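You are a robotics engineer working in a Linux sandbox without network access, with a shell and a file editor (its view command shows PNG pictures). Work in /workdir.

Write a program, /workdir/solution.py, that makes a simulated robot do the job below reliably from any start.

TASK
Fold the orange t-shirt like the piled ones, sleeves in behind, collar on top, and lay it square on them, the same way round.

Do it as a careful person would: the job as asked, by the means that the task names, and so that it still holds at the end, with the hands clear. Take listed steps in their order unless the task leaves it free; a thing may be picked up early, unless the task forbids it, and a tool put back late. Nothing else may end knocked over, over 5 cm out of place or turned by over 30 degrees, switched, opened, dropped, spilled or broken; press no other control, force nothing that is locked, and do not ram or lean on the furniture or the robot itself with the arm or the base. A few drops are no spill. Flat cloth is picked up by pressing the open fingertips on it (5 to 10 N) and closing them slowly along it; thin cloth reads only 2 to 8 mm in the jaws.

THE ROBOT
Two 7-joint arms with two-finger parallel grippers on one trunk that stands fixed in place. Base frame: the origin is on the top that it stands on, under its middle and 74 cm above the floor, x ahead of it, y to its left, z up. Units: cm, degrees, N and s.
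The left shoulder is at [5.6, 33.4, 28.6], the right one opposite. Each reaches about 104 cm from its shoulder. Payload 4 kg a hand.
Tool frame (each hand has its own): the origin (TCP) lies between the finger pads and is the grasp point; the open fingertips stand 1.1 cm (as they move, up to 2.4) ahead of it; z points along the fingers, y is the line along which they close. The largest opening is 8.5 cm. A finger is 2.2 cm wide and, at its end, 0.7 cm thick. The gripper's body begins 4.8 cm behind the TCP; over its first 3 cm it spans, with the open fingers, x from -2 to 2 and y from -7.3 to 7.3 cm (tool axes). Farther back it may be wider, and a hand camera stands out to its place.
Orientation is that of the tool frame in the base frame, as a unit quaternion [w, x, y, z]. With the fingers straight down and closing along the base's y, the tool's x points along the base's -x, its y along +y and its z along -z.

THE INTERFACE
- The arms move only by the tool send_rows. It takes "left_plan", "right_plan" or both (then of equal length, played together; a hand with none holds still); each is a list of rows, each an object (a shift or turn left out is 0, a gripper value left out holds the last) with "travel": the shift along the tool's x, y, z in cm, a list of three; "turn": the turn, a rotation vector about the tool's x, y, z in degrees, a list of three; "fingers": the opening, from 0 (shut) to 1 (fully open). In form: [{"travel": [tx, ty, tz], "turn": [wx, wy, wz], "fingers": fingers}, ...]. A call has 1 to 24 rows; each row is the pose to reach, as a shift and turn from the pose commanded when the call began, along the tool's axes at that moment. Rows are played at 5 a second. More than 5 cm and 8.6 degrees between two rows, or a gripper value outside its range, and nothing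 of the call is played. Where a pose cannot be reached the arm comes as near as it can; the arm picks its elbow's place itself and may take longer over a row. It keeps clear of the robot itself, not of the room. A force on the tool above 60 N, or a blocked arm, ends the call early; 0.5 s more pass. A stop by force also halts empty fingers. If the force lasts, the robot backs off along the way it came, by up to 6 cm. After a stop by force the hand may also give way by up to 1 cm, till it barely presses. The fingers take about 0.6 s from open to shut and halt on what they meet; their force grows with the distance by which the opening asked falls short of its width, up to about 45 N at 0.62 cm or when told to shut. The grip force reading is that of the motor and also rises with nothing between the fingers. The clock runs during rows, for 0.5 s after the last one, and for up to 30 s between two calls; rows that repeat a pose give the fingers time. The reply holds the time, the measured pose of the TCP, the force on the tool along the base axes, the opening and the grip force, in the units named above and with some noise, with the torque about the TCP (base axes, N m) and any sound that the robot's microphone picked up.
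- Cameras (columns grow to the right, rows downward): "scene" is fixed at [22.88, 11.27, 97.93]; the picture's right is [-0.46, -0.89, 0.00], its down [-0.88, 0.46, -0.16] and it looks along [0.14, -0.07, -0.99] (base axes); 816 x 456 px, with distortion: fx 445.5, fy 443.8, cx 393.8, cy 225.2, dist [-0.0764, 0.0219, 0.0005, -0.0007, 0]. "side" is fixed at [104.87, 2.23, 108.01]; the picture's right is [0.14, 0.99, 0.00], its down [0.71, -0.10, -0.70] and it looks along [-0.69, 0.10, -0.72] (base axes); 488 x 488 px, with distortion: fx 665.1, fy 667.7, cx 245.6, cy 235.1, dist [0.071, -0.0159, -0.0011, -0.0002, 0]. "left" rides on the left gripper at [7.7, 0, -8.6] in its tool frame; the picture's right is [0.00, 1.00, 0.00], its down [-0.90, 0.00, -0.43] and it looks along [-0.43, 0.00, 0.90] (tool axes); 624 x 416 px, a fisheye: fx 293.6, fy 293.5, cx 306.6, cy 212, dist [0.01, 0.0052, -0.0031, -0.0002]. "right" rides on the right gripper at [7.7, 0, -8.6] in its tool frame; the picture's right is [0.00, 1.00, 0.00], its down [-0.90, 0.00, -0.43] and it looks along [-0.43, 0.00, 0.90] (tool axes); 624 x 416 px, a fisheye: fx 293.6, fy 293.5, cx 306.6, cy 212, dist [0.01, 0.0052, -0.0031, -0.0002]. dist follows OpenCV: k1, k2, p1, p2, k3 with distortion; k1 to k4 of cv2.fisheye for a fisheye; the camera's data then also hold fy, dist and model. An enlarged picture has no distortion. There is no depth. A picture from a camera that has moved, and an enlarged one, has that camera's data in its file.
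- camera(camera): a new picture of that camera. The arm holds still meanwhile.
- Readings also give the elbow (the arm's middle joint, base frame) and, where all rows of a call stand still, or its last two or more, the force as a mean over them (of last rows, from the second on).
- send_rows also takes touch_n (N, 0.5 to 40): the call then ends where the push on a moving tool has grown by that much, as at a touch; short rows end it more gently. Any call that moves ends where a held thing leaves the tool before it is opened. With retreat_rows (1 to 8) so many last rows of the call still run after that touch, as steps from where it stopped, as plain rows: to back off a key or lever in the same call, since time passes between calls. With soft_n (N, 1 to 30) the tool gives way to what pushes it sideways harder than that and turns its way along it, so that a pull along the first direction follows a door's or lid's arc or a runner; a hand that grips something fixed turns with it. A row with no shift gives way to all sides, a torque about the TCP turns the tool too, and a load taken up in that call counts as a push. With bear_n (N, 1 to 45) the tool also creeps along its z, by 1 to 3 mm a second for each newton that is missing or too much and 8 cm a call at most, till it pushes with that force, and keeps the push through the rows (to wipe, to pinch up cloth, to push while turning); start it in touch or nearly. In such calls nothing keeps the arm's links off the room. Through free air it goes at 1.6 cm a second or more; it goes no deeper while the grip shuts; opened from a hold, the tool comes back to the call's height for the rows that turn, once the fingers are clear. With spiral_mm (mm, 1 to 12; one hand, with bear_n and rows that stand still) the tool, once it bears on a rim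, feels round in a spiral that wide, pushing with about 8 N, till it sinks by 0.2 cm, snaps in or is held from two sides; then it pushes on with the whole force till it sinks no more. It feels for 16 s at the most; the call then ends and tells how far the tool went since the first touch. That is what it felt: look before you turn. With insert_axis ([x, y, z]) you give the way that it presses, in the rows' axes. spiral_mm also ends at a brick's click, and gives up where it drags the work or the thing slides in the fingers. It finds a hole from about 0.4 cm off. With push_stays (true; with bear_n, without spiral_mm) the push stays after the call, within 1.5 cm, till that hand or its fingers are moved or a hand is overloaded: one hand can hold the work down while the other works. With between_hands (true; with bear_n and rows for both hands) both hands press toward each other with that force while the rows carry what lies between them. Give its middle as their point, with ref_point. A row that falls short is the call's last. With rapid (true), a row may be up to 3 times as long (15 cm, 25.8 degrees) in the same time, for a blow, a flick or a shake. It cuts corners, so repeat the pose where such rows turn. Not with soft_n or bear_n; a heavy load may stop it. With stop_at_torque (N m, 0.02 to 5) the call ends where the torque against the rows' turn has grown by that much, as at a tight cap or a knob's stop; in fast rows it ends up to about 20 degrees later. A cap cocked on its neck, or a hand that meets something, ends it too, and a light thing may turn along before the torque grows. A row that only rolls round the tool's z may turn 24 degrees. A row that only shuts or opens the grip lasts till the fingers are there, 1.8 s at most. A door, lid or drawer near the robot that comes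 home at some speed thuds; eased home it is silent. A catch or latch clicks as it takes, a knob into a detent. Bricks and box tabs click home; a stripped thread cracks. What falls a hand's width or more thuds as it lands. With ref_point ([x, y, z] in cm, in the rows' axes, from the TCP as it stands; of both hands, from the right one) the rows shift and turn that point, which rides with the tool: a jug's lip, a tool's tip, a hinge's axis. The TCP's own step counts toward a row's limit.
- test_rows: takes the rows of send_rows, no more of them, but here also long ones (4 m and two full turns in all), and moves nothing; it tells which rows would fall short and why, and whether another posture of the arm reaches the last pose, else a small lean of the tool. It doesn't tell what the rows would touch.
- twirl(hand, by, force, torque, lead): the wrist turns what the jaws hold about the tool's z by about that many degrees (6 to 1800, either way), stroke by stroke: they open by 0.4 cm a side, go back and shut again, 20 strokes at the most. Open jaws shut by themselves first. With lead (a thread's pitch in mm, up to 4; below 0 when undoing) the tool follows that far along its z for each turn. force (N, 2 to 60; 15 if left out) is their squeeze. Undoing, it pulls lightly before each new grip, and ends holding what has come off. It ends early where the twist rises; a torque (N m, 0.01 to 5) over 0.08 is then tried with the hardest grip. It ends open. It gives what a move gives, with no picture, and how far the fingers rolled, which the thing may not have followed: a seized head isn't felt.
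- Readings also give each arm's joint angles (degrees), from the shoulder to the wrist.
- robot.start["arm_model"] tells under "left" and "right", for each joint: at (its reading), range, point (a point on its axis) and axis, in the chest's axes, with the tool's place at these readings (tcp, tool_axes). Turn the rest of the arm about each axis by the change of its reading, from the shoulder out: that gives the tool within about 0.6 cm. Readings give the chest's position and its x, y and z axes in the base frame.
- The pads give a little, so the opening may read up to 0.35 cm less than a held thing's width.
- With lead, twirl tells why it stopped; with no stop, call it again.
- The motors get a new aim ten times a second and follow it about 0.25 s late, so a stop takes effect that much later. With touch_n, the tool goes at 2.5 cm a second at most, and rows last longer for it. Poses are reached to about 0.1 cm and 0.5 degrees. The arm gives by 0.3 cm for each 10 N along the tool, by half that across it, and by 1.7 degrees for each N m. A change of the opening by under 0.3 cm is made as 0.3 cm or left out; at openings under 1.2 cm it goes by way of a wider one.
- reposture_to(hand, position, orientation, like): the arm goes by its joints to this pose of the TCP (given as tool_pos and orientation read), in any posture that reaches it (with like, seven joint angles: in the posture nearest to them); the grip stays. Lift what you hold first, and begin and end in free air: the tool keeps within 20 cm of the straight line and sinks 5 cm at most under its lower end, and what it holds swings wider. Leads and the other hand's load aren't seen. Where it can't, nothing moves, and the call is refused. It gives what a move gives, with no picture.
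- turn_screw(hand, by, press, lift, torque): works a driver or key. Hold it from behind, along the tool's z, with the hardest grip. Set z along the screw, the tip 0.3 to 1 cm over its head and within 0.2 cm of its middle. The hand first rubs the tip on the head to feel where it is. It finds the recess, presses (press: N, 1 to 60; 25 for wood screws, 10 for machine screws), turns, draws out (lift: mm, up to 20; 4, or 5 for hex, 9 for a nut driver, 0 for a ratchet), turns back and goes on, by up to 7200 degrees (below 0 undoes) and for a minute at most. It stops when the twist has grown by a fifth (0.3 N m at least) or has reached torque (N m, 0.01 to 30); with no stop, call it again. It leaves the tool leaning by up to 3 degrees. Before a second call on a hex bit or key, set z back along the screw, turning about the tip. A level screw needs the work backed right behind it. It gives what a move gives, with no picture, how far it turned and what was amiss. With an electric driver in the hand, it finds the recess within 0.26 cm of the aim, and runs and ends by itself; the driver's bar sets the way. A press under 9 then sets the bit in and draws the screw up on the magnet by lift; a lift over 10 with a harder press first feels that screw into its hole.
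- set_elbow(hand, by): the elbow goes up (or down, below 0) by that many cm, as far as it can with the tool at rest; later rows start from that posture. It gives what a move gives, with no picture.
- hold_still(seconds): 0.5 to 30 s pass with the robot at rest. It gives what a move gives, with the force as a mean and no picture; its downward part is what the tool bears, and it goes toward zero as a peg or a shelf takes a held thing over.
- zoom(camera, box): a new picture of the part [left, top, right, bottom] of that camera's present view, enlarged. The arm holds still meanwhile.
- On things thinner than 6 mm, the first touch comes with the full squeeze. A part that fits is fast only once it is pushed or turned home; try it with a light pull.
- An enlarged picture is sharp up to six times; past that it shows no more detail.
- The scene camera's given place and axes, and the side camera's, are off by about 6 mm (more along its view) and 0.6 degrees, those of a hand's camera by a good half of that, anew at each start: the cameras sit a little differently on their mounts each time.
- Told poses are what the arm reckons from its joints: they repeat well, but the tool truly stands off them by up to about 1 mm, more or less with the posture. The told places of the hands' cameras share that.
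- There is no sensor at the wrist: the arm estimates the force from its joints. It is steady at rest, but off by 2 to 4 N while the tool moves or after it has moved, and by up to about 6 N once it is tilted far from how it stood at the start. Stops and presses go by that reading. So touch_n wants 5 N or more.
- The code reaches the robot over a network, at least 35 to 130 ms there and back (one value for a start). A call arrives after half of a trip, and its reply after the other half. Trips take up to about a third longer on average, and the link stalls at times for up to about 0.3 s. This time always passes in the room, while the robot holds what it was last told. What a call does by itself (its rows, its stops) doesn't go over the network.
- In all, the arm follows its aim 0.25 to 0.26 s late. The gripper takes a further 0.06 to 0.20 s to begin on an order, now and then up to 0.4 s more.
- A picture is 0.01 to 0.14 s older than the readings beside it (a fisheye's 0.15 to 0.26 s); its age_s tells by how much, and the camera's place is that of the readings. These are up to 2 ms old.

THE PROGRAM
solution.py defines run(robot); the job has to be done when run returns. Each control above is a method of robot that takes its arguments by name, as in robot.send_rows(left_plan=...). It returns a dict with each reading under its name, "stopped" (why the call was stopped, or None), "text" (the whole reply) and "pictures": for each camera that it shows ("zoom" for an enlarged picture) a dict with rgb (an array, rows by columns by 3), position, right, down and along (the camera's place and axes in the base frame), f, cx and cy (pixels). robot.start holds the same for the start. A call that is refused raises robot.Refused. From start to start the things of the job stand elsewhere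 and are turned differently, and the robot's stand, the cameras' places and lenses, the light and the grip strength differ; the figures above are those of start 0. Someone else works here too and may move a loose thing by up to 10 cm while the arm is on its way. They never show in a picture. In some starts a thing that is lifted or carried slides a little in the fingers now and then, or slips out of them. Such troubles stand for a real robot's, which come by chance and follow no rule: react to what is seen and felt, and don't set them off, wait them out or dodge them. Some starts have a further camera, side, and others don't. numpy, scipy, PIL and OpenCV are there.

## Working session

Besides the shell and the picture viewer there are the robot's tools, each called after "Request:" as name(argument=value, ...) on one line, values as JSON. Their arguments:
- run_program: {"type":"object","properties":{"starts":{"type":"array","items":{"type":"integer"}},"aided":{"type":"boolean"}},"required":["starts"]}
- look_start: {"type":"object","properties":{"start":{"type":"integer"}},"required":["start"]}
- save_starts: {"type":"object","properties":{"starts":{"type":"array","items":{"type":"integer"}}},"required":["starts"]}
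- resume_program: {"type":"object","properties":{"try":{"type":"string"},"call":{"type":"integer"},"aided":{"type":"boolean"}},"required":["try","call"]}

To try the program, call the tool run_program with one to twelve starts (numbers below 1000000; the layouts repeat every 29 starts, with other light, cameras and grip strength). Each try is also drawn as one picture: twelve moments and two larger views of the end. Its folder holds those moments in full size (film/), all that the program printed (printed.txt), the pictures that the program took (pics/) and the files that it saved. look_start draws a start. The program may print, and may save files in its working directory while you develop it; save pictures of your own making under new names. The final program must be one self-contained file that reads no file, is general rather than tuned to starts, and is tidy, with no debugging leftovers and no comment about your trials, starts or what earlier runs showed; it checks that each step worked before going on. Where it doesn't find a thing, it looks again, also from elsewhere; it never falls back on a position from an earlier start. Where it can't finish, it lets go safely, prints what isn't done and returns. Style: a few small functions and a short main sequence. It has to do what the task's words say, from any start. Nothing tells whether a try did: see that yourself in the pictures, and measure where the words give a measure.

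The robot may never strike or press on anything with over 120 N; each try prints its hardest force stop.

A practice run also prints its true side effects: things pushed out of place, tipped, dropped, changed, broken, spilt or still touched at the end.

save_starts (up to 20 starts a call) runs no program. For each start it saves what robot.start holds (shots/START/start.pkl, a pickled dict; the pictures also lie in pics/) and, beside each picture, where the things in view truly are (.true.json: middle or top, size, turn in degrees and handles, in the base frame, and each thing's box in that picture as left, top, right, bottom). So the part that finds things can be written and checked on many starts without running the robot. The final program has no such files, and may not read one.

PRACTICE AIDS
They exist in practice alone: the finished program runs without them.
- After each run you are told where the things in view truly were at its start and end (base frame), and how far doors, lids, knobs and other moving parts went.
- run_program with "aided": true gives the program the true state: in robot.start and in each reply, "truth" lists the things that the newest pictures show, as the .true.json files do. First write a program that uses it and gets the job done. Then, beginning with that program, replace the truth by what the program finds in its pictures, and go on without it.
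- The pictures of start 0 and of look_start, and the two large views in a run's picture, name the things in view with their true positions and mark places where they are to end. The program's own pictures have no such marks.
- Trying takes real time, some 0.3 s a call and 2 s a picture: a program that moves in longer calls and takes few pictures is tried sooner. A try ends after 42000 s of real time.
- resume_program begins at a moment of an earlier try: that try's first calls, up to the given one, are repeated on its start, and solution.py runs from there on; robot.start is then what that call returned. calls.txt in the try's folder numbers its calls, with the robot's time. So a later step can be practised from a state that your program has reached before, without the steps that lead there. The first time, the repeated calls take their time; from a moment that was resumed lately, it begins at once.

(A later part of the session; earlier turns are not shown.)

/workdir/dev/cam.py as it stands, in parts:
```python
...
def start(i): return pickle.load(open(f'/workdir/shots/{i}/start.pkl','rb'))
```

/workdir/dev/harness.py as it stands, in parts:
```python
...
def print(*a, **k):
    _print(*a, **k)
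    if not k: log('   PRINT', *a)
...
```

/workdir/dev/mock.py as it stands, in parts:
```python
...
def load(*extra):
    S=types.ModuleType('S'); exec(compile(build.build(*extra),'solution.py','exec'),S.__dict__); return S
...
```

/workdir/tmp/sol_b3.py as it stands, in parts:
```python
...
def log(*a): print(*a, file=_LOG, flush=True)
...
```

```bash
cd /workdir; cat > dev/q.py <<'E'
import sys,re
for run in sys.argv[1:]:
    print('==',run)
    for h in 'lr':
        out=[]
        for l in open(f'/workdir/runs/{run}/log.txt'):
            m=re.search(r'\| %s \[([^\]]*)\][^|]*? q\[([^\]]*)\]'%h,l)
            if m:
                q=[int(float(a)) for a in m[2].split(',')]; w=l.split()[3].split('/')[-1][:4]
                out.append('%s%s:%d,%d%s'%(l.split()[0],w,q[0],q[2],'!' if ('left' if h=='l' else 'right')+' hand out of reach' in l else ''))
        print(h,' '.join(out))
E
python3 dev/q.py 014_start3 014_start6 014_start12 | cut -c1-1700; sed -n 36,45p runs/014_start6/log.txt | sed -E 's/ F\[[^]]*\]//g; s/ ff[0-9]+//g; s/!!.*//' | cut -c1-260;  sed -n 19,26p runs/014_start12/log.txt | sed -E 's/ F\[[^]]*\]//g; s/ ff[0-9]+//g; s/!!.*//' | cut -c1-260
```

```text
== 014_start3
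l 1sett:15,4 5trav:3,17 7trav:5,13 9trav:37,-24 11pinc:44,-16 12pres:45,-14 13pres:45,-14 14carr:35,-18 15carr:8,9 18carr:59,-10 21glid:57,-12 22trav:21,-23 24trav:15,-1 27pinc:16,0 28pres:15,0 30pres:15,0 31carr:17,7 34stre:14,7 35carr:-28,-10 38glid:-29,-8 39trav:-3,-36 41trav:3,-38 44pinc:7,-31 45pres:7,-31 47pres:7,-30 48carr:81,-4 51carr:23,14 54glid:22,20 55trav:40,1 57trav:62,-18 60pinc:65,-14 61pres:66,-13 63pres:65,-13 64carr:64,-21 67carr:18,6 70glid:14,6 71trav:31,-8 73trav:18,6 76pinc:18,6 77pres:18,6 79pres:20,6 80carr:27,23 83carr:37,12 86glid:39,14 87trav:40,-1 89trav:40,-2 91trav:27,16 94pinc:24,13 95pres:23,13 97pres:25,13 98carr:38,12 101glid:48,12 102trav:54,9 104trav:45,19 107pinc:40,15 108pres:40,15 110pres:42,14 111carr:53,12 114glid:64,13 115trav:67,9 117trav:72,5 119pinc:71,4 120pres:71,4 121pres:69,4 122carr:64,3 125glid:58,3 126trav:60,3 128trav:59,3 130trav:29,37 132trav:41,22 135pinc:41,21 136pres:41,21 138pres:40,21 139carr:47,35 140glid:50,34 141glid:46,34 142trav:47,46 144trav:60,20 146pinc:53,13 147pres:53,12
r 2sett:9,-1 5trav:0,9 7trav:26,-26 9trav:0,9 14carr:0,9 15carr:0,9 18carr:0,9 22trav:0,9 24trav:28,-17 27pinc:33,-11 29pres:34,-10 30pres:34,-10 31carr:15,-12 34stre:12,-11 35carr:59,-14 38glid:54,-23 39trav:14,20 41trav:37,2 44pinc:37,2 46pres:37,2 47pres:39,3 48carr:26,12 51carr:54,8 54glid:55,8 55trav:27,31 57trav:43,13 60pinc:40,8 62pres:39,8 63pres:41,8 64carr:69,5 67carr:49,18 70glid:47,20 71trav:22,28 73trav:40,1 76pinc:39,0 78pres:39,0 79pres:40,0 80carr:99,26 83carr:55,21 86glid:58,32 87trav:52,49 89trav:52,49 91trav:50,35 94pinc:52,34 96pres:51,34 97pres:53,34 98carr:70,36 101glid:80,47 102trav:81,58 104trav:73,56 107pinc:71,50 109pres:71,50 110pres:72,49 111carr:81,50 114glid:95,65 115trav:99,53 117trav:84,42 122carr:84,42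 126trav:92,56 128trav:93,56 130trav:92,56 132trav:169,112 135pinc:176,118 137pres:175,117 138pres:175,110 139carr:175,94! 140glid:175,95! 141glid:175,95! 142trav:145,51 144trav:86,42
== 014_start6
l 1sett:16,4 5trav:14,-4 7trav:2,11 9trav:2,10 14carr:2,10 15carr:2,10 18carr:2,10 22trav:2,11 24trav:31,-17 27pinc:34,-12 28pres:35,-11 30pres:35,-12 31carr:33,-22 34stre:28,-23 35carr:52,-22 36glid:44,-22 37glid:41,-26 38trav:21,-10 39trav:2,11 41trav:2,10 43trav:2,10 48carr:2,10 51carr:2,10 55trav:2,10 57trav:32,-20 60pinc:32,-19 61pres:33,-18 63pres:33,-17 64carr:37,-18 65glid:45,-18 66glid:43,-21 67trav:24,-8 68trav:5,13 70trav:5,12 75carr:5,12 78carr:5,12 82trav:5,13 84trav:31,-16 87pinc:33,-13 88pres:34,-12 90pres:33,-13 91carr:40,-14 94stre:36,-14 95carr:71,-13 98glid:78,-9 99trav:39,41 101trav:69,17 104pinc:68,16 105pres:68,16 107pres:70,16 108carr:35,15 111carr:62,18 114glid:74,27 115trav:54,50 117trav:61,33 120pinc:55,25 121pres:55,24 123pres:56,25 124carr:97,26 127carr:59,35
r 2sett:10,0 5trav:1,10 7trav:22,-16 9trav:44,-36 11pinc:54,-25 12pres:58,-20 13pres:57,-20 14carr:23,-40 15carr:38,-57 18carr:-32,-40 21glid:-42,-54 22trav:-58,-53 24trav:-138,-102 27pinc:-145,-114 29pres:-145,-115 30pres:-145,-115 31carr:-168,-97 34stre:-174,-99 35carr:-175,-88! 36glid:-167,-91 37glid:-158,-76 38trav:-96,-40 39trav:-44,-38 41trav:-55,-25 43trav:-58,-14 45pinc:-54,-9 46pres:-53,-9 47pres:-53,-9 48carr:-101,-98 51carr:-163,-126 54glid:-148,-106 55trav:-84,-38 57trav:-174,-94 60pinc:-175,-91! 62pres:-175,-87! 63pres:-175,-87 64carr:-176,-99 65glid:-168,-102 66glid:-156,-87 67trav:-84,-41 68trav:-44,-39 70trav:-22,-59 72pinc:-15,-49 73pres:-14,-48 74pres:-14,-48 75carr:41,-44 78carr:-40,-20 81glid:-46,-26 82trav:-46,-35 84trav:-53,-42 87pinc:-45,-31 89pres:-43,-29 90pres:-43,-29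 91carr:-50,-41 94stre:-51,-39 95carr:-98,-27 98glid:-113,-38 99trav:-78,-28 101trav:-49,-49 104pinc:-40,-38 106pres:-39,-36 107pres:-38,-36 108carr:-52,-70 111carr:-145,-116 114glid:-158,-125 115trav:-119,-157 117trav:-90,-149 120pinc:-96,-153 122pres:-96,-154 123pres:-98,-154 124carr:-56,-150 127carr:-25,-51
== 014_start12
l 1sett:8,-2 5trav:-1,8 7trav:28,-20 9trav:4,12 14carr:4,12 17carr:4,12 20trav:31,-18 22trav:15,4 24trav:6,13 29carr:6,13 32carr:6,13 36trav:6,14 38trav:35,8 41pinc:35,8 42pres:35,8 44pres:35,8 45carr:18,15 48stre:14,15 49carr:-29,2 52glid:-27,7 53trav:1,-24 55trav:-2,-14 58pinc:4,-8 59pres:5,-6 61pres:6,-6 62carr:17,-23 65carr:-33,-33 68glid:-62,-54 69trav:-87,-130 71trav:-102,-139 73pinc:-110,-149 74pres:-110,-150 75pres:-110,-150 76carr:-95,-130 77carr:-98,-114 80carr:-170,-126 83glid:-155,-106 84trav:-60,-37 86trav:-163,-109 89pinc:-172,-118 90pres:-172,-120 92pres:-172,-120 93carr:-146,-101 96stre:-151,-102 97carr:-168,-116 100glid:-156,-98 101trav:-62,-48 103trav:-6,-21 106pinc:-4,-17 107pres:-3,-16 109pres:-3,-16 110carr:-24,-13 113carr:20,-17 116glid:24,-15 117trav:-2,-44 119trav:-22,-23 122pinc:-17,-18 123pres:-17,-17 125pres:-15,-17 126carr:-21,-25 129carr:30,-15
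r 2sett:12,1 5trav:19,-10 7trav:0,9 9trav:41,-22 11pinc:46,-15 12pres:48,-14 13pres:48,-14 14carr:86,83 17carr:175,93! 18glid:175,93! 19glid:175,94! 20trav:92,55 22trav:93,57 24trav:36,12 26pinc:36,11 27pres:36,11 28pres:36,11 29carr:2,29 32carr:36,9 35glid:36,9 36trav:34,19 38trav:-1,24 41pinc:-8,16 43pres:-8,14 44pres:-8,14 45carr:26,19 48stre:23,19 49carr:77,5 52glid:83,8 53trav:56,50 55trav:56,23 58pinc:55,21 60pres:55,20 61pres:56,20 62carr:48,42 65carr:90,28 68glid:99,35 69trav:88,57 71trav:79,42 76carr:78,42 77carr:78,42 80carr:79,42 84trav:87,58 86trav:59,13 89pinc:56,9 91pres:56,9 92pres:56,8 93carr:36,22 96stre:34,22 97carr:77,6 100glid:78,8 101trav:52,49 103trav:58,26 106pinc:56,22 108pres:56,22 109pres:57,21 110carr:106,28 113carr:43,22 116glid:44,32 117trav:48,46 119trav:78,4 122pinc:78,3 124pres:78,3 125pres:76,2 126carr:72,12 129carr:49,8
26 t52.5 w659 open_out/pinch/check_unmoved right TRUTH own [[27.9,-11.2,0.3],[34,8.2,2],[35.5,7.9,1.1],[44.4,-32.7,0.1]] neck [39.6,-12.1,0.2] open 0.37 top 4.7
27 t54.0 w671 lay_flat/open_out/pinch  | l [34.4,7.1,1.4,-74.9,-0.5,1.6] w3.56 q[34,37,-12,116,16,30,17] | r [44.8,-34.2,1.3,-69.2,-0.6,1.7] w3.47 q[-145,-55,-114,115,-63,59,-5] 
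28 t55.4 w704 open_out/pinch/press_and_close  | l [34.4,7.1,0.3,-74.8,-0.5,1.6] w3.56 q[35,38,-11,116,16,28,16] 
29 t56.9 w744 open_out/pinch/press_and_close  | r [44.8,-34.1,0.1,-69.1,-0.7,1.8] w3.47 q[-145,-56,-115,116,-66,58,-3] 
30 t64.0 w1011 open_out/pinch/press_and_close  | l [34.4,7.1,0.4,-75,-0.6,1.6] w0.36 q[35,38,-12,116,16,29,17] | r [44.9,-34.1,0.2,-69.1,-0.3,1.8] w0.68 q[-145,-56,-115,116,-66,58,-3] 
31 t67.5 w1116 lay_flat/open_out/carry  | l [49.5,-8.6,35,-89.7,5.4,-8.6] w0.36 q[33,35,-22,48,11,89,40] | r [49.5,-51.3,34.8,-90.2,-0.5,-0.3] w0.68 q[-168,-40,-97,65,-40,105,-34] 
32 t67.5 w1119 lay_flat/open_out scene TRUTH own [[42.7,-26.3,23.3],[49.3,-7.6,36.4],[50.2,-8.3,34.4],[49.5,-49.9,34.8]] neck [48.5,-31.7,22.7] open 0.24 top 37.0
33 t67.5 w1122 lay_flat/open_out side TRUTH own [[42.8,-26.2,23.2],[49.3,-7.6,36.4],[50.2,-8.3,34.4],[49.5,-49.9,34.8]] neck [48.6,-31.6,22.7] open 0.24 top 37.0
34 t69.9 w1190 lay_flat/open_out/stretch  | l [49.4,-5.6,35.1,-89.8,5.4,-9.3] w0.36 q[28,32,-23,54,10,85,43] | r [49.7,-54.3,34.8,-89.9,-0.4,0.1] w0.68 q[-174,-41,-99,62,-42,106,-31] 
35 t73.2 w1283 lay_flat/open_out/carry  | l [20.9,-5.8,8.2,-89.8,0.1,-2.8] w0.36 q[52,30,-22,112,16,38,6] | r [23.8,-53.7,10.8,-90.3,0.2,1.9] w0.68 q[-175,-44,-88,129,-50,66,25] 
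11 t27.0 w91 lay_flat/draw_out/pinch  | r [26.9,-0,1.3,-36.8,-0.3,0.3] w3.05 q[46,37,-15,117,18,28,-112] 
12 t28.5 w142 draw_out/pinch/press_and_close  | r [27,-0,0.4,-36.9,0.1,-0] w3.05 q[48,38,-14,117,19,27,-112] 
13 t35.1 w354 draw_out/pinch/press_and_close  | r [26.9,-0.1,0.4,-36.7,0.1,0.1] w0.53 q[48,38,-14,117,19,27,-112] 
14 t41.0 w516 lay_flat/draw_out/carry  | l [32.6,37.7,44,9.9,9.7,-0.1] w3.0 q[4,-13,12,90,1,94,-2] | r [40.5,-47,44.9,49.7,8.1,5] w0.48 q[86,-23,83,73,18,100,52] 
15 t41.0 w520 lay_flat/draw_out scene TRUTH own [[44.4,-42.5,17],[41.4,-57.3,0.9],[36.2,-54.6,1.1],[40.8,-45.7,41.6]] neck [40.2,-42.8,22.6] open 0.11 top 46.4
16 t41.0 w523 lay_flat/draw_out side TRUTH own [[44.2,-41.7,17.1],[40.8,-55.7,0.6],[35.9,-53,0.9],[40.8,-45.7,41.6]] neck [40,-42.4,22.7] open 0.11 top 46.4
17 t45.5 w644 lay_flat/draw_out/carry  | l [32.7,37.6,44,9.9,10.5,-0.1] w3.0 q[4,-14,12,90,1,93,-2] | r [56.9,-2.3,3.9,49.7,4,4.1] w0.43 q[175,-79,93,81,82,84,-26] 
18 t46.2 w663 put_down/glide  | r [56.6,-2.4,5.1,49.8,3.8,3.9] w0.43 q[175,-78,93,81,80,84,-26] 
```

```bash
cd /workdir; ls runs/014_start12 dev; head -c 900 runs/014_start12/calls.txt; echo; cat dev/rows.py; python3 - <<'E'
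import pickle
s=pickle.load(open('/workdir/shots/12/start.pkl','rb')); print(s['arm_model'])
E
```

```text
dev:
base0.py
base1.py
bench.py
build.py
cam.py
cloth.py
e1.py
e2.py
e3.py
e4.py
harness.py
ids.py
jit.py
kin.py
mock.py
mock0.py
mock1.py
q.py
replay.py
rows.py
sheet.py
story.py
tops.py
variants.py
world.py

runs/014_start12:
calls.txt
film
film.png
log.txt
pics
printed.txt
solution.py
1 7.7 s reposture_to
2 15.2 s reposture_to
3 15.2 s camera
4 15.3 s camera
5 17.6 s send_rows
6 17.6 s camera
7 21.7 s send_rows
8 21.7 s camera
9 25.8 s send_rows
10 25.8 s camera
11 27.0 s send_rows
12 28.5 s send_rows
13 35.1 s send_rows
14 41.0 s send_rows
15 41.0 s camera
16 41.1 s camera
17 45.5 s send_rows
18 46.2 s send_rows
19 48.0 s send_rows
20 52.2 s send_rows
21 52.3 s camera
22 55.7 s send_rows
23 55.8 s camera
24 62.8 s send_rows
25 62.9 s camera
26 64.1 s send_rows
27 65.6 s send_rows
28 72.2 s send_rows
29 76.6 s send_rows
30 76.7 s camera
31 76.7 s camera
32 80.9 s send_rows
33 81.0 s camera
34 81.0 s camera
35 83.2 s send_rows
36 86.3 s send_rows
37 86.4 s camera
38 91.5 s send_rows
39 91.6 s camera
40 91.7 s camera
41 93.7 s send_rows
42 95.1 s send_rows
43 96.5 s send_rows
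44 103.3 s send_rows
45 107.2 s send_rows
46 107.2 s camera
47 107.3 s camera
48 109.3 s send_r
"""Recover the rows of a real try by running its own solution.py against its log and pictures."""
import sys,re,glob,os,types,pickle,numpy as np; sys.path.insert(0,'/workdir/dev')
import cam
from scipy.spatial.transform import Rotation as Rot
def recover(run):
    d=f'/workdir/runs/{run}'; f=f'/workdir/tmp/rows_{run}.pkl'
    if os.path.exists(f): return pickle.load(open(f,'rb'))
    os.chdir('/workdir/tmp'); S=types.ModuleType('S'); exec(open(d+'/solution.py').read(),S.__dict__); S.log=lambda *a:0; S.WALL=1e9
    L=[l for l in open(d+'/log.txt') if re.match(r'\d+ t',l)]; pics=[p for p in sorted(glob.glob(d+'/pics/*.png')) if '/000_' not in p]; out=[]
    class R:
        start=cam.start(int(run.split('start')[1])); st={k:v for k,v in start.items() if k!='pictures'}
        def next(s):
            if len(out)>=len(L): raise S._Out()
            l=L[len(out)]; e=dict(n=len(out)+1,t=float(l.split()[1][1:]),what=l.split()[3],line=l); out.append(e); return l,e
        def camera(s,camera):
            l,e=s.next(); e['pic']=p=pics.pop(0); assert camera in p,(camera,p); m=re.search(r'own (\S+) neck (\S+) open (\S+) top (\S+)',l)
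            if m: e['truth']=np.array(eval(m[1])+[eval(m[2])]); e['top']=float(m[4])
            return dict(pictures={camera:cam.load(p)},stopped=None,text='')
        def send_rows(s,touch_n=None,**k):
            l,e=s.next(); e['touch']=touch_n; e['rows']=[{} for _ in k.get('left_plan') or k.get('right_plan') or []]; e['end']={}; e['w']={}
            for h in S.HANDS:
                p0,R0=np.array(s.st[h+'_tool_pos']),Rot.from_quat(np.roll(s.st[h+'_orientation'],-1))
                for row,r in zip(e['rows'],k.get(h+'_plan') or []): row[h]=(p0+R0.apply(r['travel']),R0*Rot.from_rotvec(r['turn'],degrees=True),r['fingers']*8.5 if 'fingers' in r else None)
                m=re.search(r'\| %s (\S+) F\S+ w(\S+)'%h[0],l)
                if m:
                    P=np.array(eval(m[1]),float); Rr=S.turned(P)[0]; p=P[:3]-Rr.apply([0,0,2.4]); s.st[h+'_tool_pos']=list(p); s.st[h+'_orientation']=list(np.roll(Rr.as_quat(),1)); s.st[h+'_grip_width']=e['w'][h]=float(m[2]); e['end'][h]=(p,Rr)
                    if e['rows'] and not touch_n and np.linalg.norm(e['rows'][-1][h][0]-p)>1: print(run,'off at',e['n'],e['what'],np.linalg.norm(e['rows'][-1][h][0]-p).round(1))
            s.st['stopped']='x' if '!! stopped' in l else None
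            return dict(s.st,text='')
        def reposture_to(s,**k): return s.send_rows()
    S.run(R()); print(run,len(out),len(L)); pickle.dump(out,open(f,'wb')); return out
if __name__=='__main__':
    for r in sys.argv[1:]: recover(r)
{'left': {'at': [-11.83, 22.52, 28.81, 85.66, -11.03, 74.62, -138.33], 'range': [[-175.0, 175.0], [-126.0, 126.0], [-175.0, 175.0], [2.0, 145.0], [-175.0, 175.0], [-117.0, 117.0], [-175.0, 175.0]], 'point': [[6.0, 33.0, -12.83], [5.89, 33.53, 0.0], [13.65, 35.8, 19.44], [21.92, 36.97, 38.75], [37.32, 49.85, 33.12], [44.95, 56.64, 30.32], [44.97, 56.63, 13.57]], 'axis': [[0.0, 0.0, -1.0], [-0.205, 0.9788, 0.0], [0.3749, 0.0785, 0.9237], [-0.6154, 0.7663, 0.1846], [0.7198, 0.6418, -0.2647], [-0.6655, 0.7464, 0.0002], [0.0003, 0.0005, -1.0]], 'slides': [False, False, False, False, False, False, False], 'tcp': [44.98, 56.64, -0.63], 'tool_axes': [[-1.0, -0.0008, -0.0003], [-0.0008, 1.0, 0.0005], [0.0003, 0.0005, -1.0]]}, 'right': {'at': [46.55, 20.75, 0.72, 80.21, -0.27, 78.9, 133.98], 'range': [[-175.0, 175.0], [-126.0, 126.0], [-175.0, 175.0], [2.0, 145.0], [-175.0, 175.0], [-117.0, 117.0], [-175.0, 175.0]], 'point': [[6.0, -33.0, -12.83], [6.39, -33.37, 0.0], [11.98, -28.4, 19.68], [16.65, -22.54, 39.35], [30.45, -7.42, 35.38], [37.68, 0.05, 33.37], [37.7, 0.09, 16.62]], 'axis': [[0.0, 0.0, 1.0], [-0.726, 0.6877, 0.0], [-0.2437, -0.2572, -0.9351], [-0.7178, 0.6962, -0.0044], [-0.6841, -0.7042, 0.1902], [-0.7172, 0.6968, 0.0002], [-0.0015, -0.0018, 1.0]], 'slides': [False, False, False, False, False, False, False], 'tcp': [37.72, 0.12, 2.42], 'tool_axes': [[-1.0, 0.0033, -0.0015], [0.0033, 1.0, 0.0018], [0.0015, 0.0018, -1.0]]}}
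```

```bash
cd /workdir; (python3 dev/rows.py 014_start3 014_start6 014_start12 2>&1 | grep -v "off at" | tail -3) & (python3 dev/rows.py 014_start13 014_start18 014_start25 2>&1 | grep -v "off at"| tail -3); wait; ls tmp/rows_*; cat dev/kin.py | head -40
```

```text
014_start18 136 136
wall
014_start25 131 131
a hand was held up
wall
014_start12 131 131
tmp/rows_013_start10.pkl
tmp/rows_013_start12.pkl
tmp/rows_013_start20.pkl
tmp/rows_013_start24.pkl
tmp/rows_013_start5.pkl
tmp/rows_013_start9.pkl
tmp/rows_014_start12.pkl
tmp/rows_014_start13.pkl
tmp/rows_014_start18.pkl
tmp/rows_014_start25.pkl
tmp/rows_014_start3.pkl
tmp/rows_014_start6.pkl
import numpy as np
from scipy.spatial.transform import Rotation as Rot
def fk(model,q,chest=np.array([0,0,28.58])):
    R=np.eye(3); t=np.zeros(3); pts=[]; axs=[]
    for p,a,d in zip(np.array(model['point']),np.array(model['axis']),np.radians(np.array(q)-model['at'])):
        pts.append(R@p+t+chest); axs.append(R@a)
        Rj=Rot.from_rotvec(a/np.linalg.norm(a)*d).as_matrix(); t=t+R@(p-Rj@p); R=R@Rj
    return R@np.array(model['tcp'])+t+chest, R@np.array(model['tool_axes']).T, np.array(pts), np.array(axs)
```

```bash
cd /workdir; cat > dev/ik.py <<'E'
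import os; os.environ['OMP_NUM_THREADS']='1'
import sys,re,glob,pickle,numpy as np; sys.path.insert(0,'/workdir/dev')
from scipy.spatial.transform import Rotation as Rot
def rod(a,d):
    K=np.array([[0,-a[2],a[1]],[a[2],0,-a[0]],[-a[1],a[0],0]]); return np.eye(3)+np.sin(d)*K+(1-np.cos(d))*K@K
class Arm:
    def __init__(s,m): s.P=np.array(m['point'])+[0,0,28.58]; s.A=np.array(m['axis']); s.A/=np.linalg.norm(s.A,axis=1,keepdims=True); s.at=np.radians(m['at']); s.tcp=np.array(m['tcp'])+[0,0,28.58]; s.T=np.array(m['tool_axes']).T; s.lo,s.hi=np.radians(m['range']).T
    def fk(s,q):
        R=np.eye(3); t=np.zeros(3); P=np.empty((7,3)); A=np.empty((7,3))
        for k in range(7):
            P[k]=R@s.P[k]+t; A[k]=R@s.A[k]; Rj=rod(s.A[k],q[k]-s.at[k]); t=t+R@(s.P[k]-Rj@s.P[k]); R=R@Rj
        p=R@s.tcp+t; return p,R@s.T,np.r_[np.cross(A,p-P).T/100,A.T],P
    def err(s,q,p,R):
        a,B,J,P=s.fk(q); E=R@B.T; return np.r_[(p-a)/100,.5*np.array([E[2,1]-E[1,2],E[0,2]-E[2,0],E[1,0]-E[0,1]])],J
    def step(s,q,p,R,W=np.ones(7),bias=None,n=2):
        for i in range(n):
            e,J=s.err(q,p,R); G=(W[:,None]*J.T)@np.linalg.inv((J*W)@J.T+1e-5*np.eye(6)); d=G@e
            if bias and i==0: b=bias(q,s); d=d+b-G@(J@b)
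            q=np.clip(q+d*min(1,.5/np.abs(d).max()),s.lo,s.hi)
        return q
def data():
    D=[]
    for f in sorted(glob.glob('/workdir/tmp/rows_*.pkl')):
        i=int(f.split('start')[1][:-4]); st=pickle.load(open(f'/workdir/shots/{i}/start.pkl','rb')); arms={h:Arm(m) for h,m in st['arm_model'].items()}; q={}
        for e in pickle.load(open(f,'rb')):
            for h in arms:
                m=re.search(r'\| %s \[[^|]*? q(\[[^\]]*\])'%h[0],e['line'])
                if not m: continue
                q1=np.radians(eval(m[1])); rows=[(r[h][0],r[h][1].as_matrix()) for r in e.get('rows',[]) if h in r]
                if h in q and len(rows)>3 and not e['touch'] and 'out of reach' not in e['line'] and np.abs(q1-q[h]).max()>.15 and np.linalg.norm(rows[-1][0]-e['end'][h][0])<1: D.append((arms[h],q[h],rows,q1,'%s %d %s %s'%(f[18:-4],e['n'],h,e['what'][-14:])))
                q[h]=q1
    return D
def predict(d,**k):
    arm,q,rows,q1,_=d
    for p,R in rows: q=arm.step(q,p,R,**k)
    return q
if __name__=='__main__':
    D=data(); print(len(D)); D=D[::2]
    E=np.array([np.degrees(predict(d)-d[3]) for d in D]); ch=np.array([np.degrees(d[3]-d[1]) for d in D])
    print('q3 err',np.percentile(np.abs(E[:,2]),[50,75,90,97]).round(1),'change',np.percentile(np.abs(ch[:,2]),[50,75,90,97]).round(1))
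    for k in np.argsort(-np.abs(E[:,2]))[:25]: print(D[k][4],len(D[k][2]),np.degrees(D[k][1]).round().astype(int),np.degrees(D[k][3]).round().astype(int),E[k,[0,2]].round())
E
time python3 dev/ik.py
```

```text
818
q3 err [0.7 1.5 2.9 9.9] change [12.  23.  36.2 67. ]
014_start12 103 left d/pinch/travel 18 [-62 -27 -48  83 -30 106  40] [ -6  33 -21  97  14  53 -92] [-126.  -69.]
014_start12 86 left t/pinch/travel 18 [-60 -25 -37  87 -24 104  37] [-163  -34 -109  120  -43   68   -8] [93. 54.]
013_start20 57 right d/pinch/travel 12 [-54 -27 -41  86 -28 105  40] [ 44  29 -39 110  21  50 -74] [-106.  -41.]
013_start9 53 left look_at/travel 12 [  -2  -24  -23   89  168 -109 -153] [ -72  -14  -59   80  163  -97 -159] [56. 37.]
013_start12 14 right draw_out/carry 24 [  49   38  -14  117   23   27 -117] [ 84 -24  80  74  19 100  51] [-67. -26.]
014_start12 14 right draw_out/carry 24 [  48   38  -14  117   19   27 -112] [ 86 -23  83  73  18 100  52] [-66. -26.]
014_start3 80 right t/spread/carry 20 [40 50  0 84  0 46 71] [ 99  25  26  59 -18  91 -37] [-13. -24.]
013_start9 51 left look_at/travel 19 [ 40  34  21 112  37 -30 -82] [  -2  -24  -23   89  168 -109 -153] [44. 18.]
014_start6 64 right open_out/carry 14 [-175  -63  -87  126  -65   94    3] [-176  -39  -99   66  -48  109  -28] [ 1. 14.]
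014_start6 48 right draw_out/carry 22 [-53  36  -9 123  11  23 121] [-101  -35  -98   48  -36  110   25] [ -3. -12.]
013_start20 48 right t/spread/carry 23 [-41  42 -36 127  61  44   9] [-56 -41 -76  65 -46 118 -46] [-3. 11.]
014_start6 75 right draw_out/carry 19 [-14  50 -48 111  54  45  77] [ 41  22 -44  54  24 101   4] [ -3. -11.]
014_start12 69 left look_at/travel 18 [-62  28 -54 127   1  53 -53] [ -87   10 -130   81   10   94   -8] [-15. -10.]
013_start9 89 right d/pinch/travel 18 [-99 -16 -61  82 -15 106  25] [-67 -42 -95 109 -41  77  38] [0. 9.]
013_start12 20 right look_at/travel 18 [175 -76  88  79  80  90 -26] [ 92 -29  56  83  25 111 -40] [19. -9.]
014_start6 98 left t/let_go/glide 6 [ 71  38 -13 115  17  29  -6] [78 30 -9 98  6 63  1] [-5. -8.]
013_start9 14 left draw_out/carry 15 [ 42  39 -26 122  36  32 -11] [ -4  -4 -41  78  -6  97  -1] [-8. -7.]
014_start25 115 right open_out/carry 14 [-40 -24 -31 113  -8 110 102] [-12  43 -30 110  36  36  48] [-4. -6.]
013_start5 86 left d/let_go/glide 6 [ -85  -57 -135   82  -49   64  -38] [ -73  -41 -129   95  -50   46  -36] [-16.  -6.]
014_start13 104 right p/let_go/glide 7 [ 72  55   1  62   7  46 -23] [ 78  44   4  67   9  44 -28] [-5. -6.]
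014_start12 20 right look_at/travel 18 [175 -73  94  79  76  85 -24] [ 92 -29  55  84  26 111 -40] [15. -6.]
014_start18 38 left t/let_go/glide 6 [ 70  39 -15 114  20  29  -9] [ 74  31 -15  97   9  63  -3] [-3. -5.]
013_start24 108 left draw_out/carry 19 [ -6  35   6 134 -37  27 -16] [ 26  -3  17  74  -7 102   1] [5. 5.]
013_start5 87 left look_at/travel 18 [ -73  -41 -129   95  -50   46  -36] [-25  -5 -12  82  -1 103   2] [6. 5.]
013_start12 98 right r/let_go/glide 6 [ 52  65  37  54 -35  70 -29] [ 52  51  35  60 -28  76 -29] [2. 5.]
real	0m2.518s
user	0m2.406s
sys	0m0.059s
```

```bash
cd /workdir; cat > tmp/ik2.py <<'E'
import sys; sys.path.insert(0,'/workdir/dev')
from ik import *
D=data(); E0=np.array([np.degrees(predict(d)-d[3]) for d in D]); bad=np.argsort(-np.abs(E0[:,[0,2]]).max(1))[:30]; sub=list(bad)+list(range(0,len(D),6))
def ev(name,**k):
    E=np.abs(np.array([np.degrees(predict(D[j],**k)-D[j][3]) for j in sub]))[:,[0,2]].max(1); print(name,'bad',np.percentile(E[:30],[25,50,75]).round(1),'all',np.percentile(E[30:],[50,75,90]).round(1))
ev('plain')
for g in (.003,-.003): ev('zero%g'%g,bias=lambda q,s:-g*q); ev('at%g'%g,bias=lambda q,s:-g*(q-s.at))
for j in range(7):
    for w in (.7,1.4): W=np.ones(7); W[j]=w; ev('W%d %g'%(j,w),W=W)
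for j in bad[:14]:
    arm,q,rows,q1,n=D[j]; T=[]
    for p,R in rows: q=arm.step(q,p,R); T.append(np.degrees(q).round().astype(int))
    T=np.array(T); print(n,np.degrees(q1).round().astype(int),'pred',T[-1],'max6',np.abs(T[:,5]).max(),'min6',np.abs(T[:,5]).min(),'max4',T[:,3].max(),'min2',np.abs(T[:,1]).min())
E
python3 tmp/ik2.py
```

```text
plain bad [16.8 25.1 88.3] all [1.1 2.  4.3]
zero0.003 bad [16.5 24.5 90.5] all [1.  2.3 4.7]
at0.003 bad [16.2 25.2 91. ] all [1.6 2.8 4.9]
zero-0.003 bad [17.3 25.4 72.2] all [1.6 3.4 5.6]
at-0.003 bad [18.3 24.9 72.8] all [1.7 3.2 7.8]
W0 0.7 bad [19.5 37.1 91.4] all [2.6 5.5 8.3]
W0 1.4 bad [15.8 22.2 74.6] all [2.  5.4 7.9]
W1 0.7 bad [17.3 24.1 72.9] all [1.2 2.5 5.3]
W1 1.4 bad [17.  25.1 88.2] all [1.1 2.2 4.2]
W2 0.7 bad [17.  35.8 89.6] all [1.7 4.9 7. ]
W2 1.4 bad [17.4 24.9 69.6] all [2.  4.  7.8]
W3 0.7 bad [16.8 25.  88.2] all [1.  2.1 4.3]
W3 1.4 bad [16.8 25.2 88.3] all [1.2 2.  4.4]
W4 0.7 bad [17.4 24.3 73.3] all [1.4 3.2 6.2]
W4 1.4 bad [17.4 25.3 88.2] all [1.2 2.3 3.8]
W5 0.7 bad [16.4 24.2 71.8] all [1.1 2.5 4.1]
W5 1.4 bad [17.6 25.2 89. ] all [1.2 2.3 5.2]
W6 0.7 bad [16.  23.9 70.1] all [2.2 4.3 7.1]
W6 1.4 bad [18.3 37.4 90.5] all [1.6 3.  5. ]
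013_start9 83 left open_out/carry [-148  -56 -129   92  130  -58  -45] pred [  9  46   4  93 175 -41 -83] max6 94 min6 41 max4 111 min2 1
014_start12 24 right t/pinch/travel [36 48 12 63 -9 69 49] pred [175 -66 104  66  63  88  10] max6 108 min6 87 max4 92 min2 28
013_start12 24 right t/pinch/travel [ 37  47  13  66 -10  68  31] pred [175 -63 109  68  58  84  -9] max6 107 min6 84 max4 92 min2 27
014_start12 103 left d/pinch/travel [ -6  33 -21  97  14  53 -92] pred [-132  -62  -90   96  -63   87  -25] max6 103 min6 87 max4 100 min2 27
014_start12 86 right t/pinch/travel [ 59  28  13 104  -7  49  44] pred [175 -47 108 106  50  66  -8] max6 106 min6 65 max4 110 min2 21
013_start9 79 left open_out/carry [-50 -21 -30 108 173 -99 -58] pred [-110   25 -137  105  175 -103 -110] max6 103 min6 70 max4 105 min2 5
013_start20 57 right d/pinch/travel [ 44  29 -39 110  21  50 -74] pred [-62 -65 -80 110 -63  92  13] max6 103 min6 92 max4 111 min2 30
014_start12 86 left t/pinch/travel [-163  -34 -109  120  -43   68   -8] pred [-70  29 -55 120  16  49 -78] max6 102 min6 49 max4 120 min2 0
014_start18 107 left r/pinch/travel [102  39  22  85 -16  60 133] pred [175 -52  96 113  56  71  40] max6 73 min6 67 max4 113 min2 12
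013_start12 14 right draw_out/carry [ 84 -24  80  74  19 100  51] pred [ 17   5  54  73 -13  99  84] max6 101 min6 34 max4 116 min2 1
014_start12 14 right draw_out/carry [ 86 -23  83  73  18 100  52] pred [ 20   5  57  73 -14 100  84] max6 101 min6 33 max4 115 min2 1
013_start9 53 left look_at/travel [ -72  -14  -59   80  163  -97 -159] pred [ -16   -6  -22   81  175  -93 -175] max6 108 min6 93 max4 89 min2 6
014_start3 48 left t/spread/carry [ 81  18  -4  61   1 101 -65] pred [ 56  25 -52  60  20 103 -80] max6 103 min6 44 max4 104 min2 2
013_start9 51 left look_at/travel [  -2  -24  -23   89  168 -109 -153] pred [  42  -19   -5   89  175 -107 -175] max6 107 min6 20 max4 124 min2 2
```

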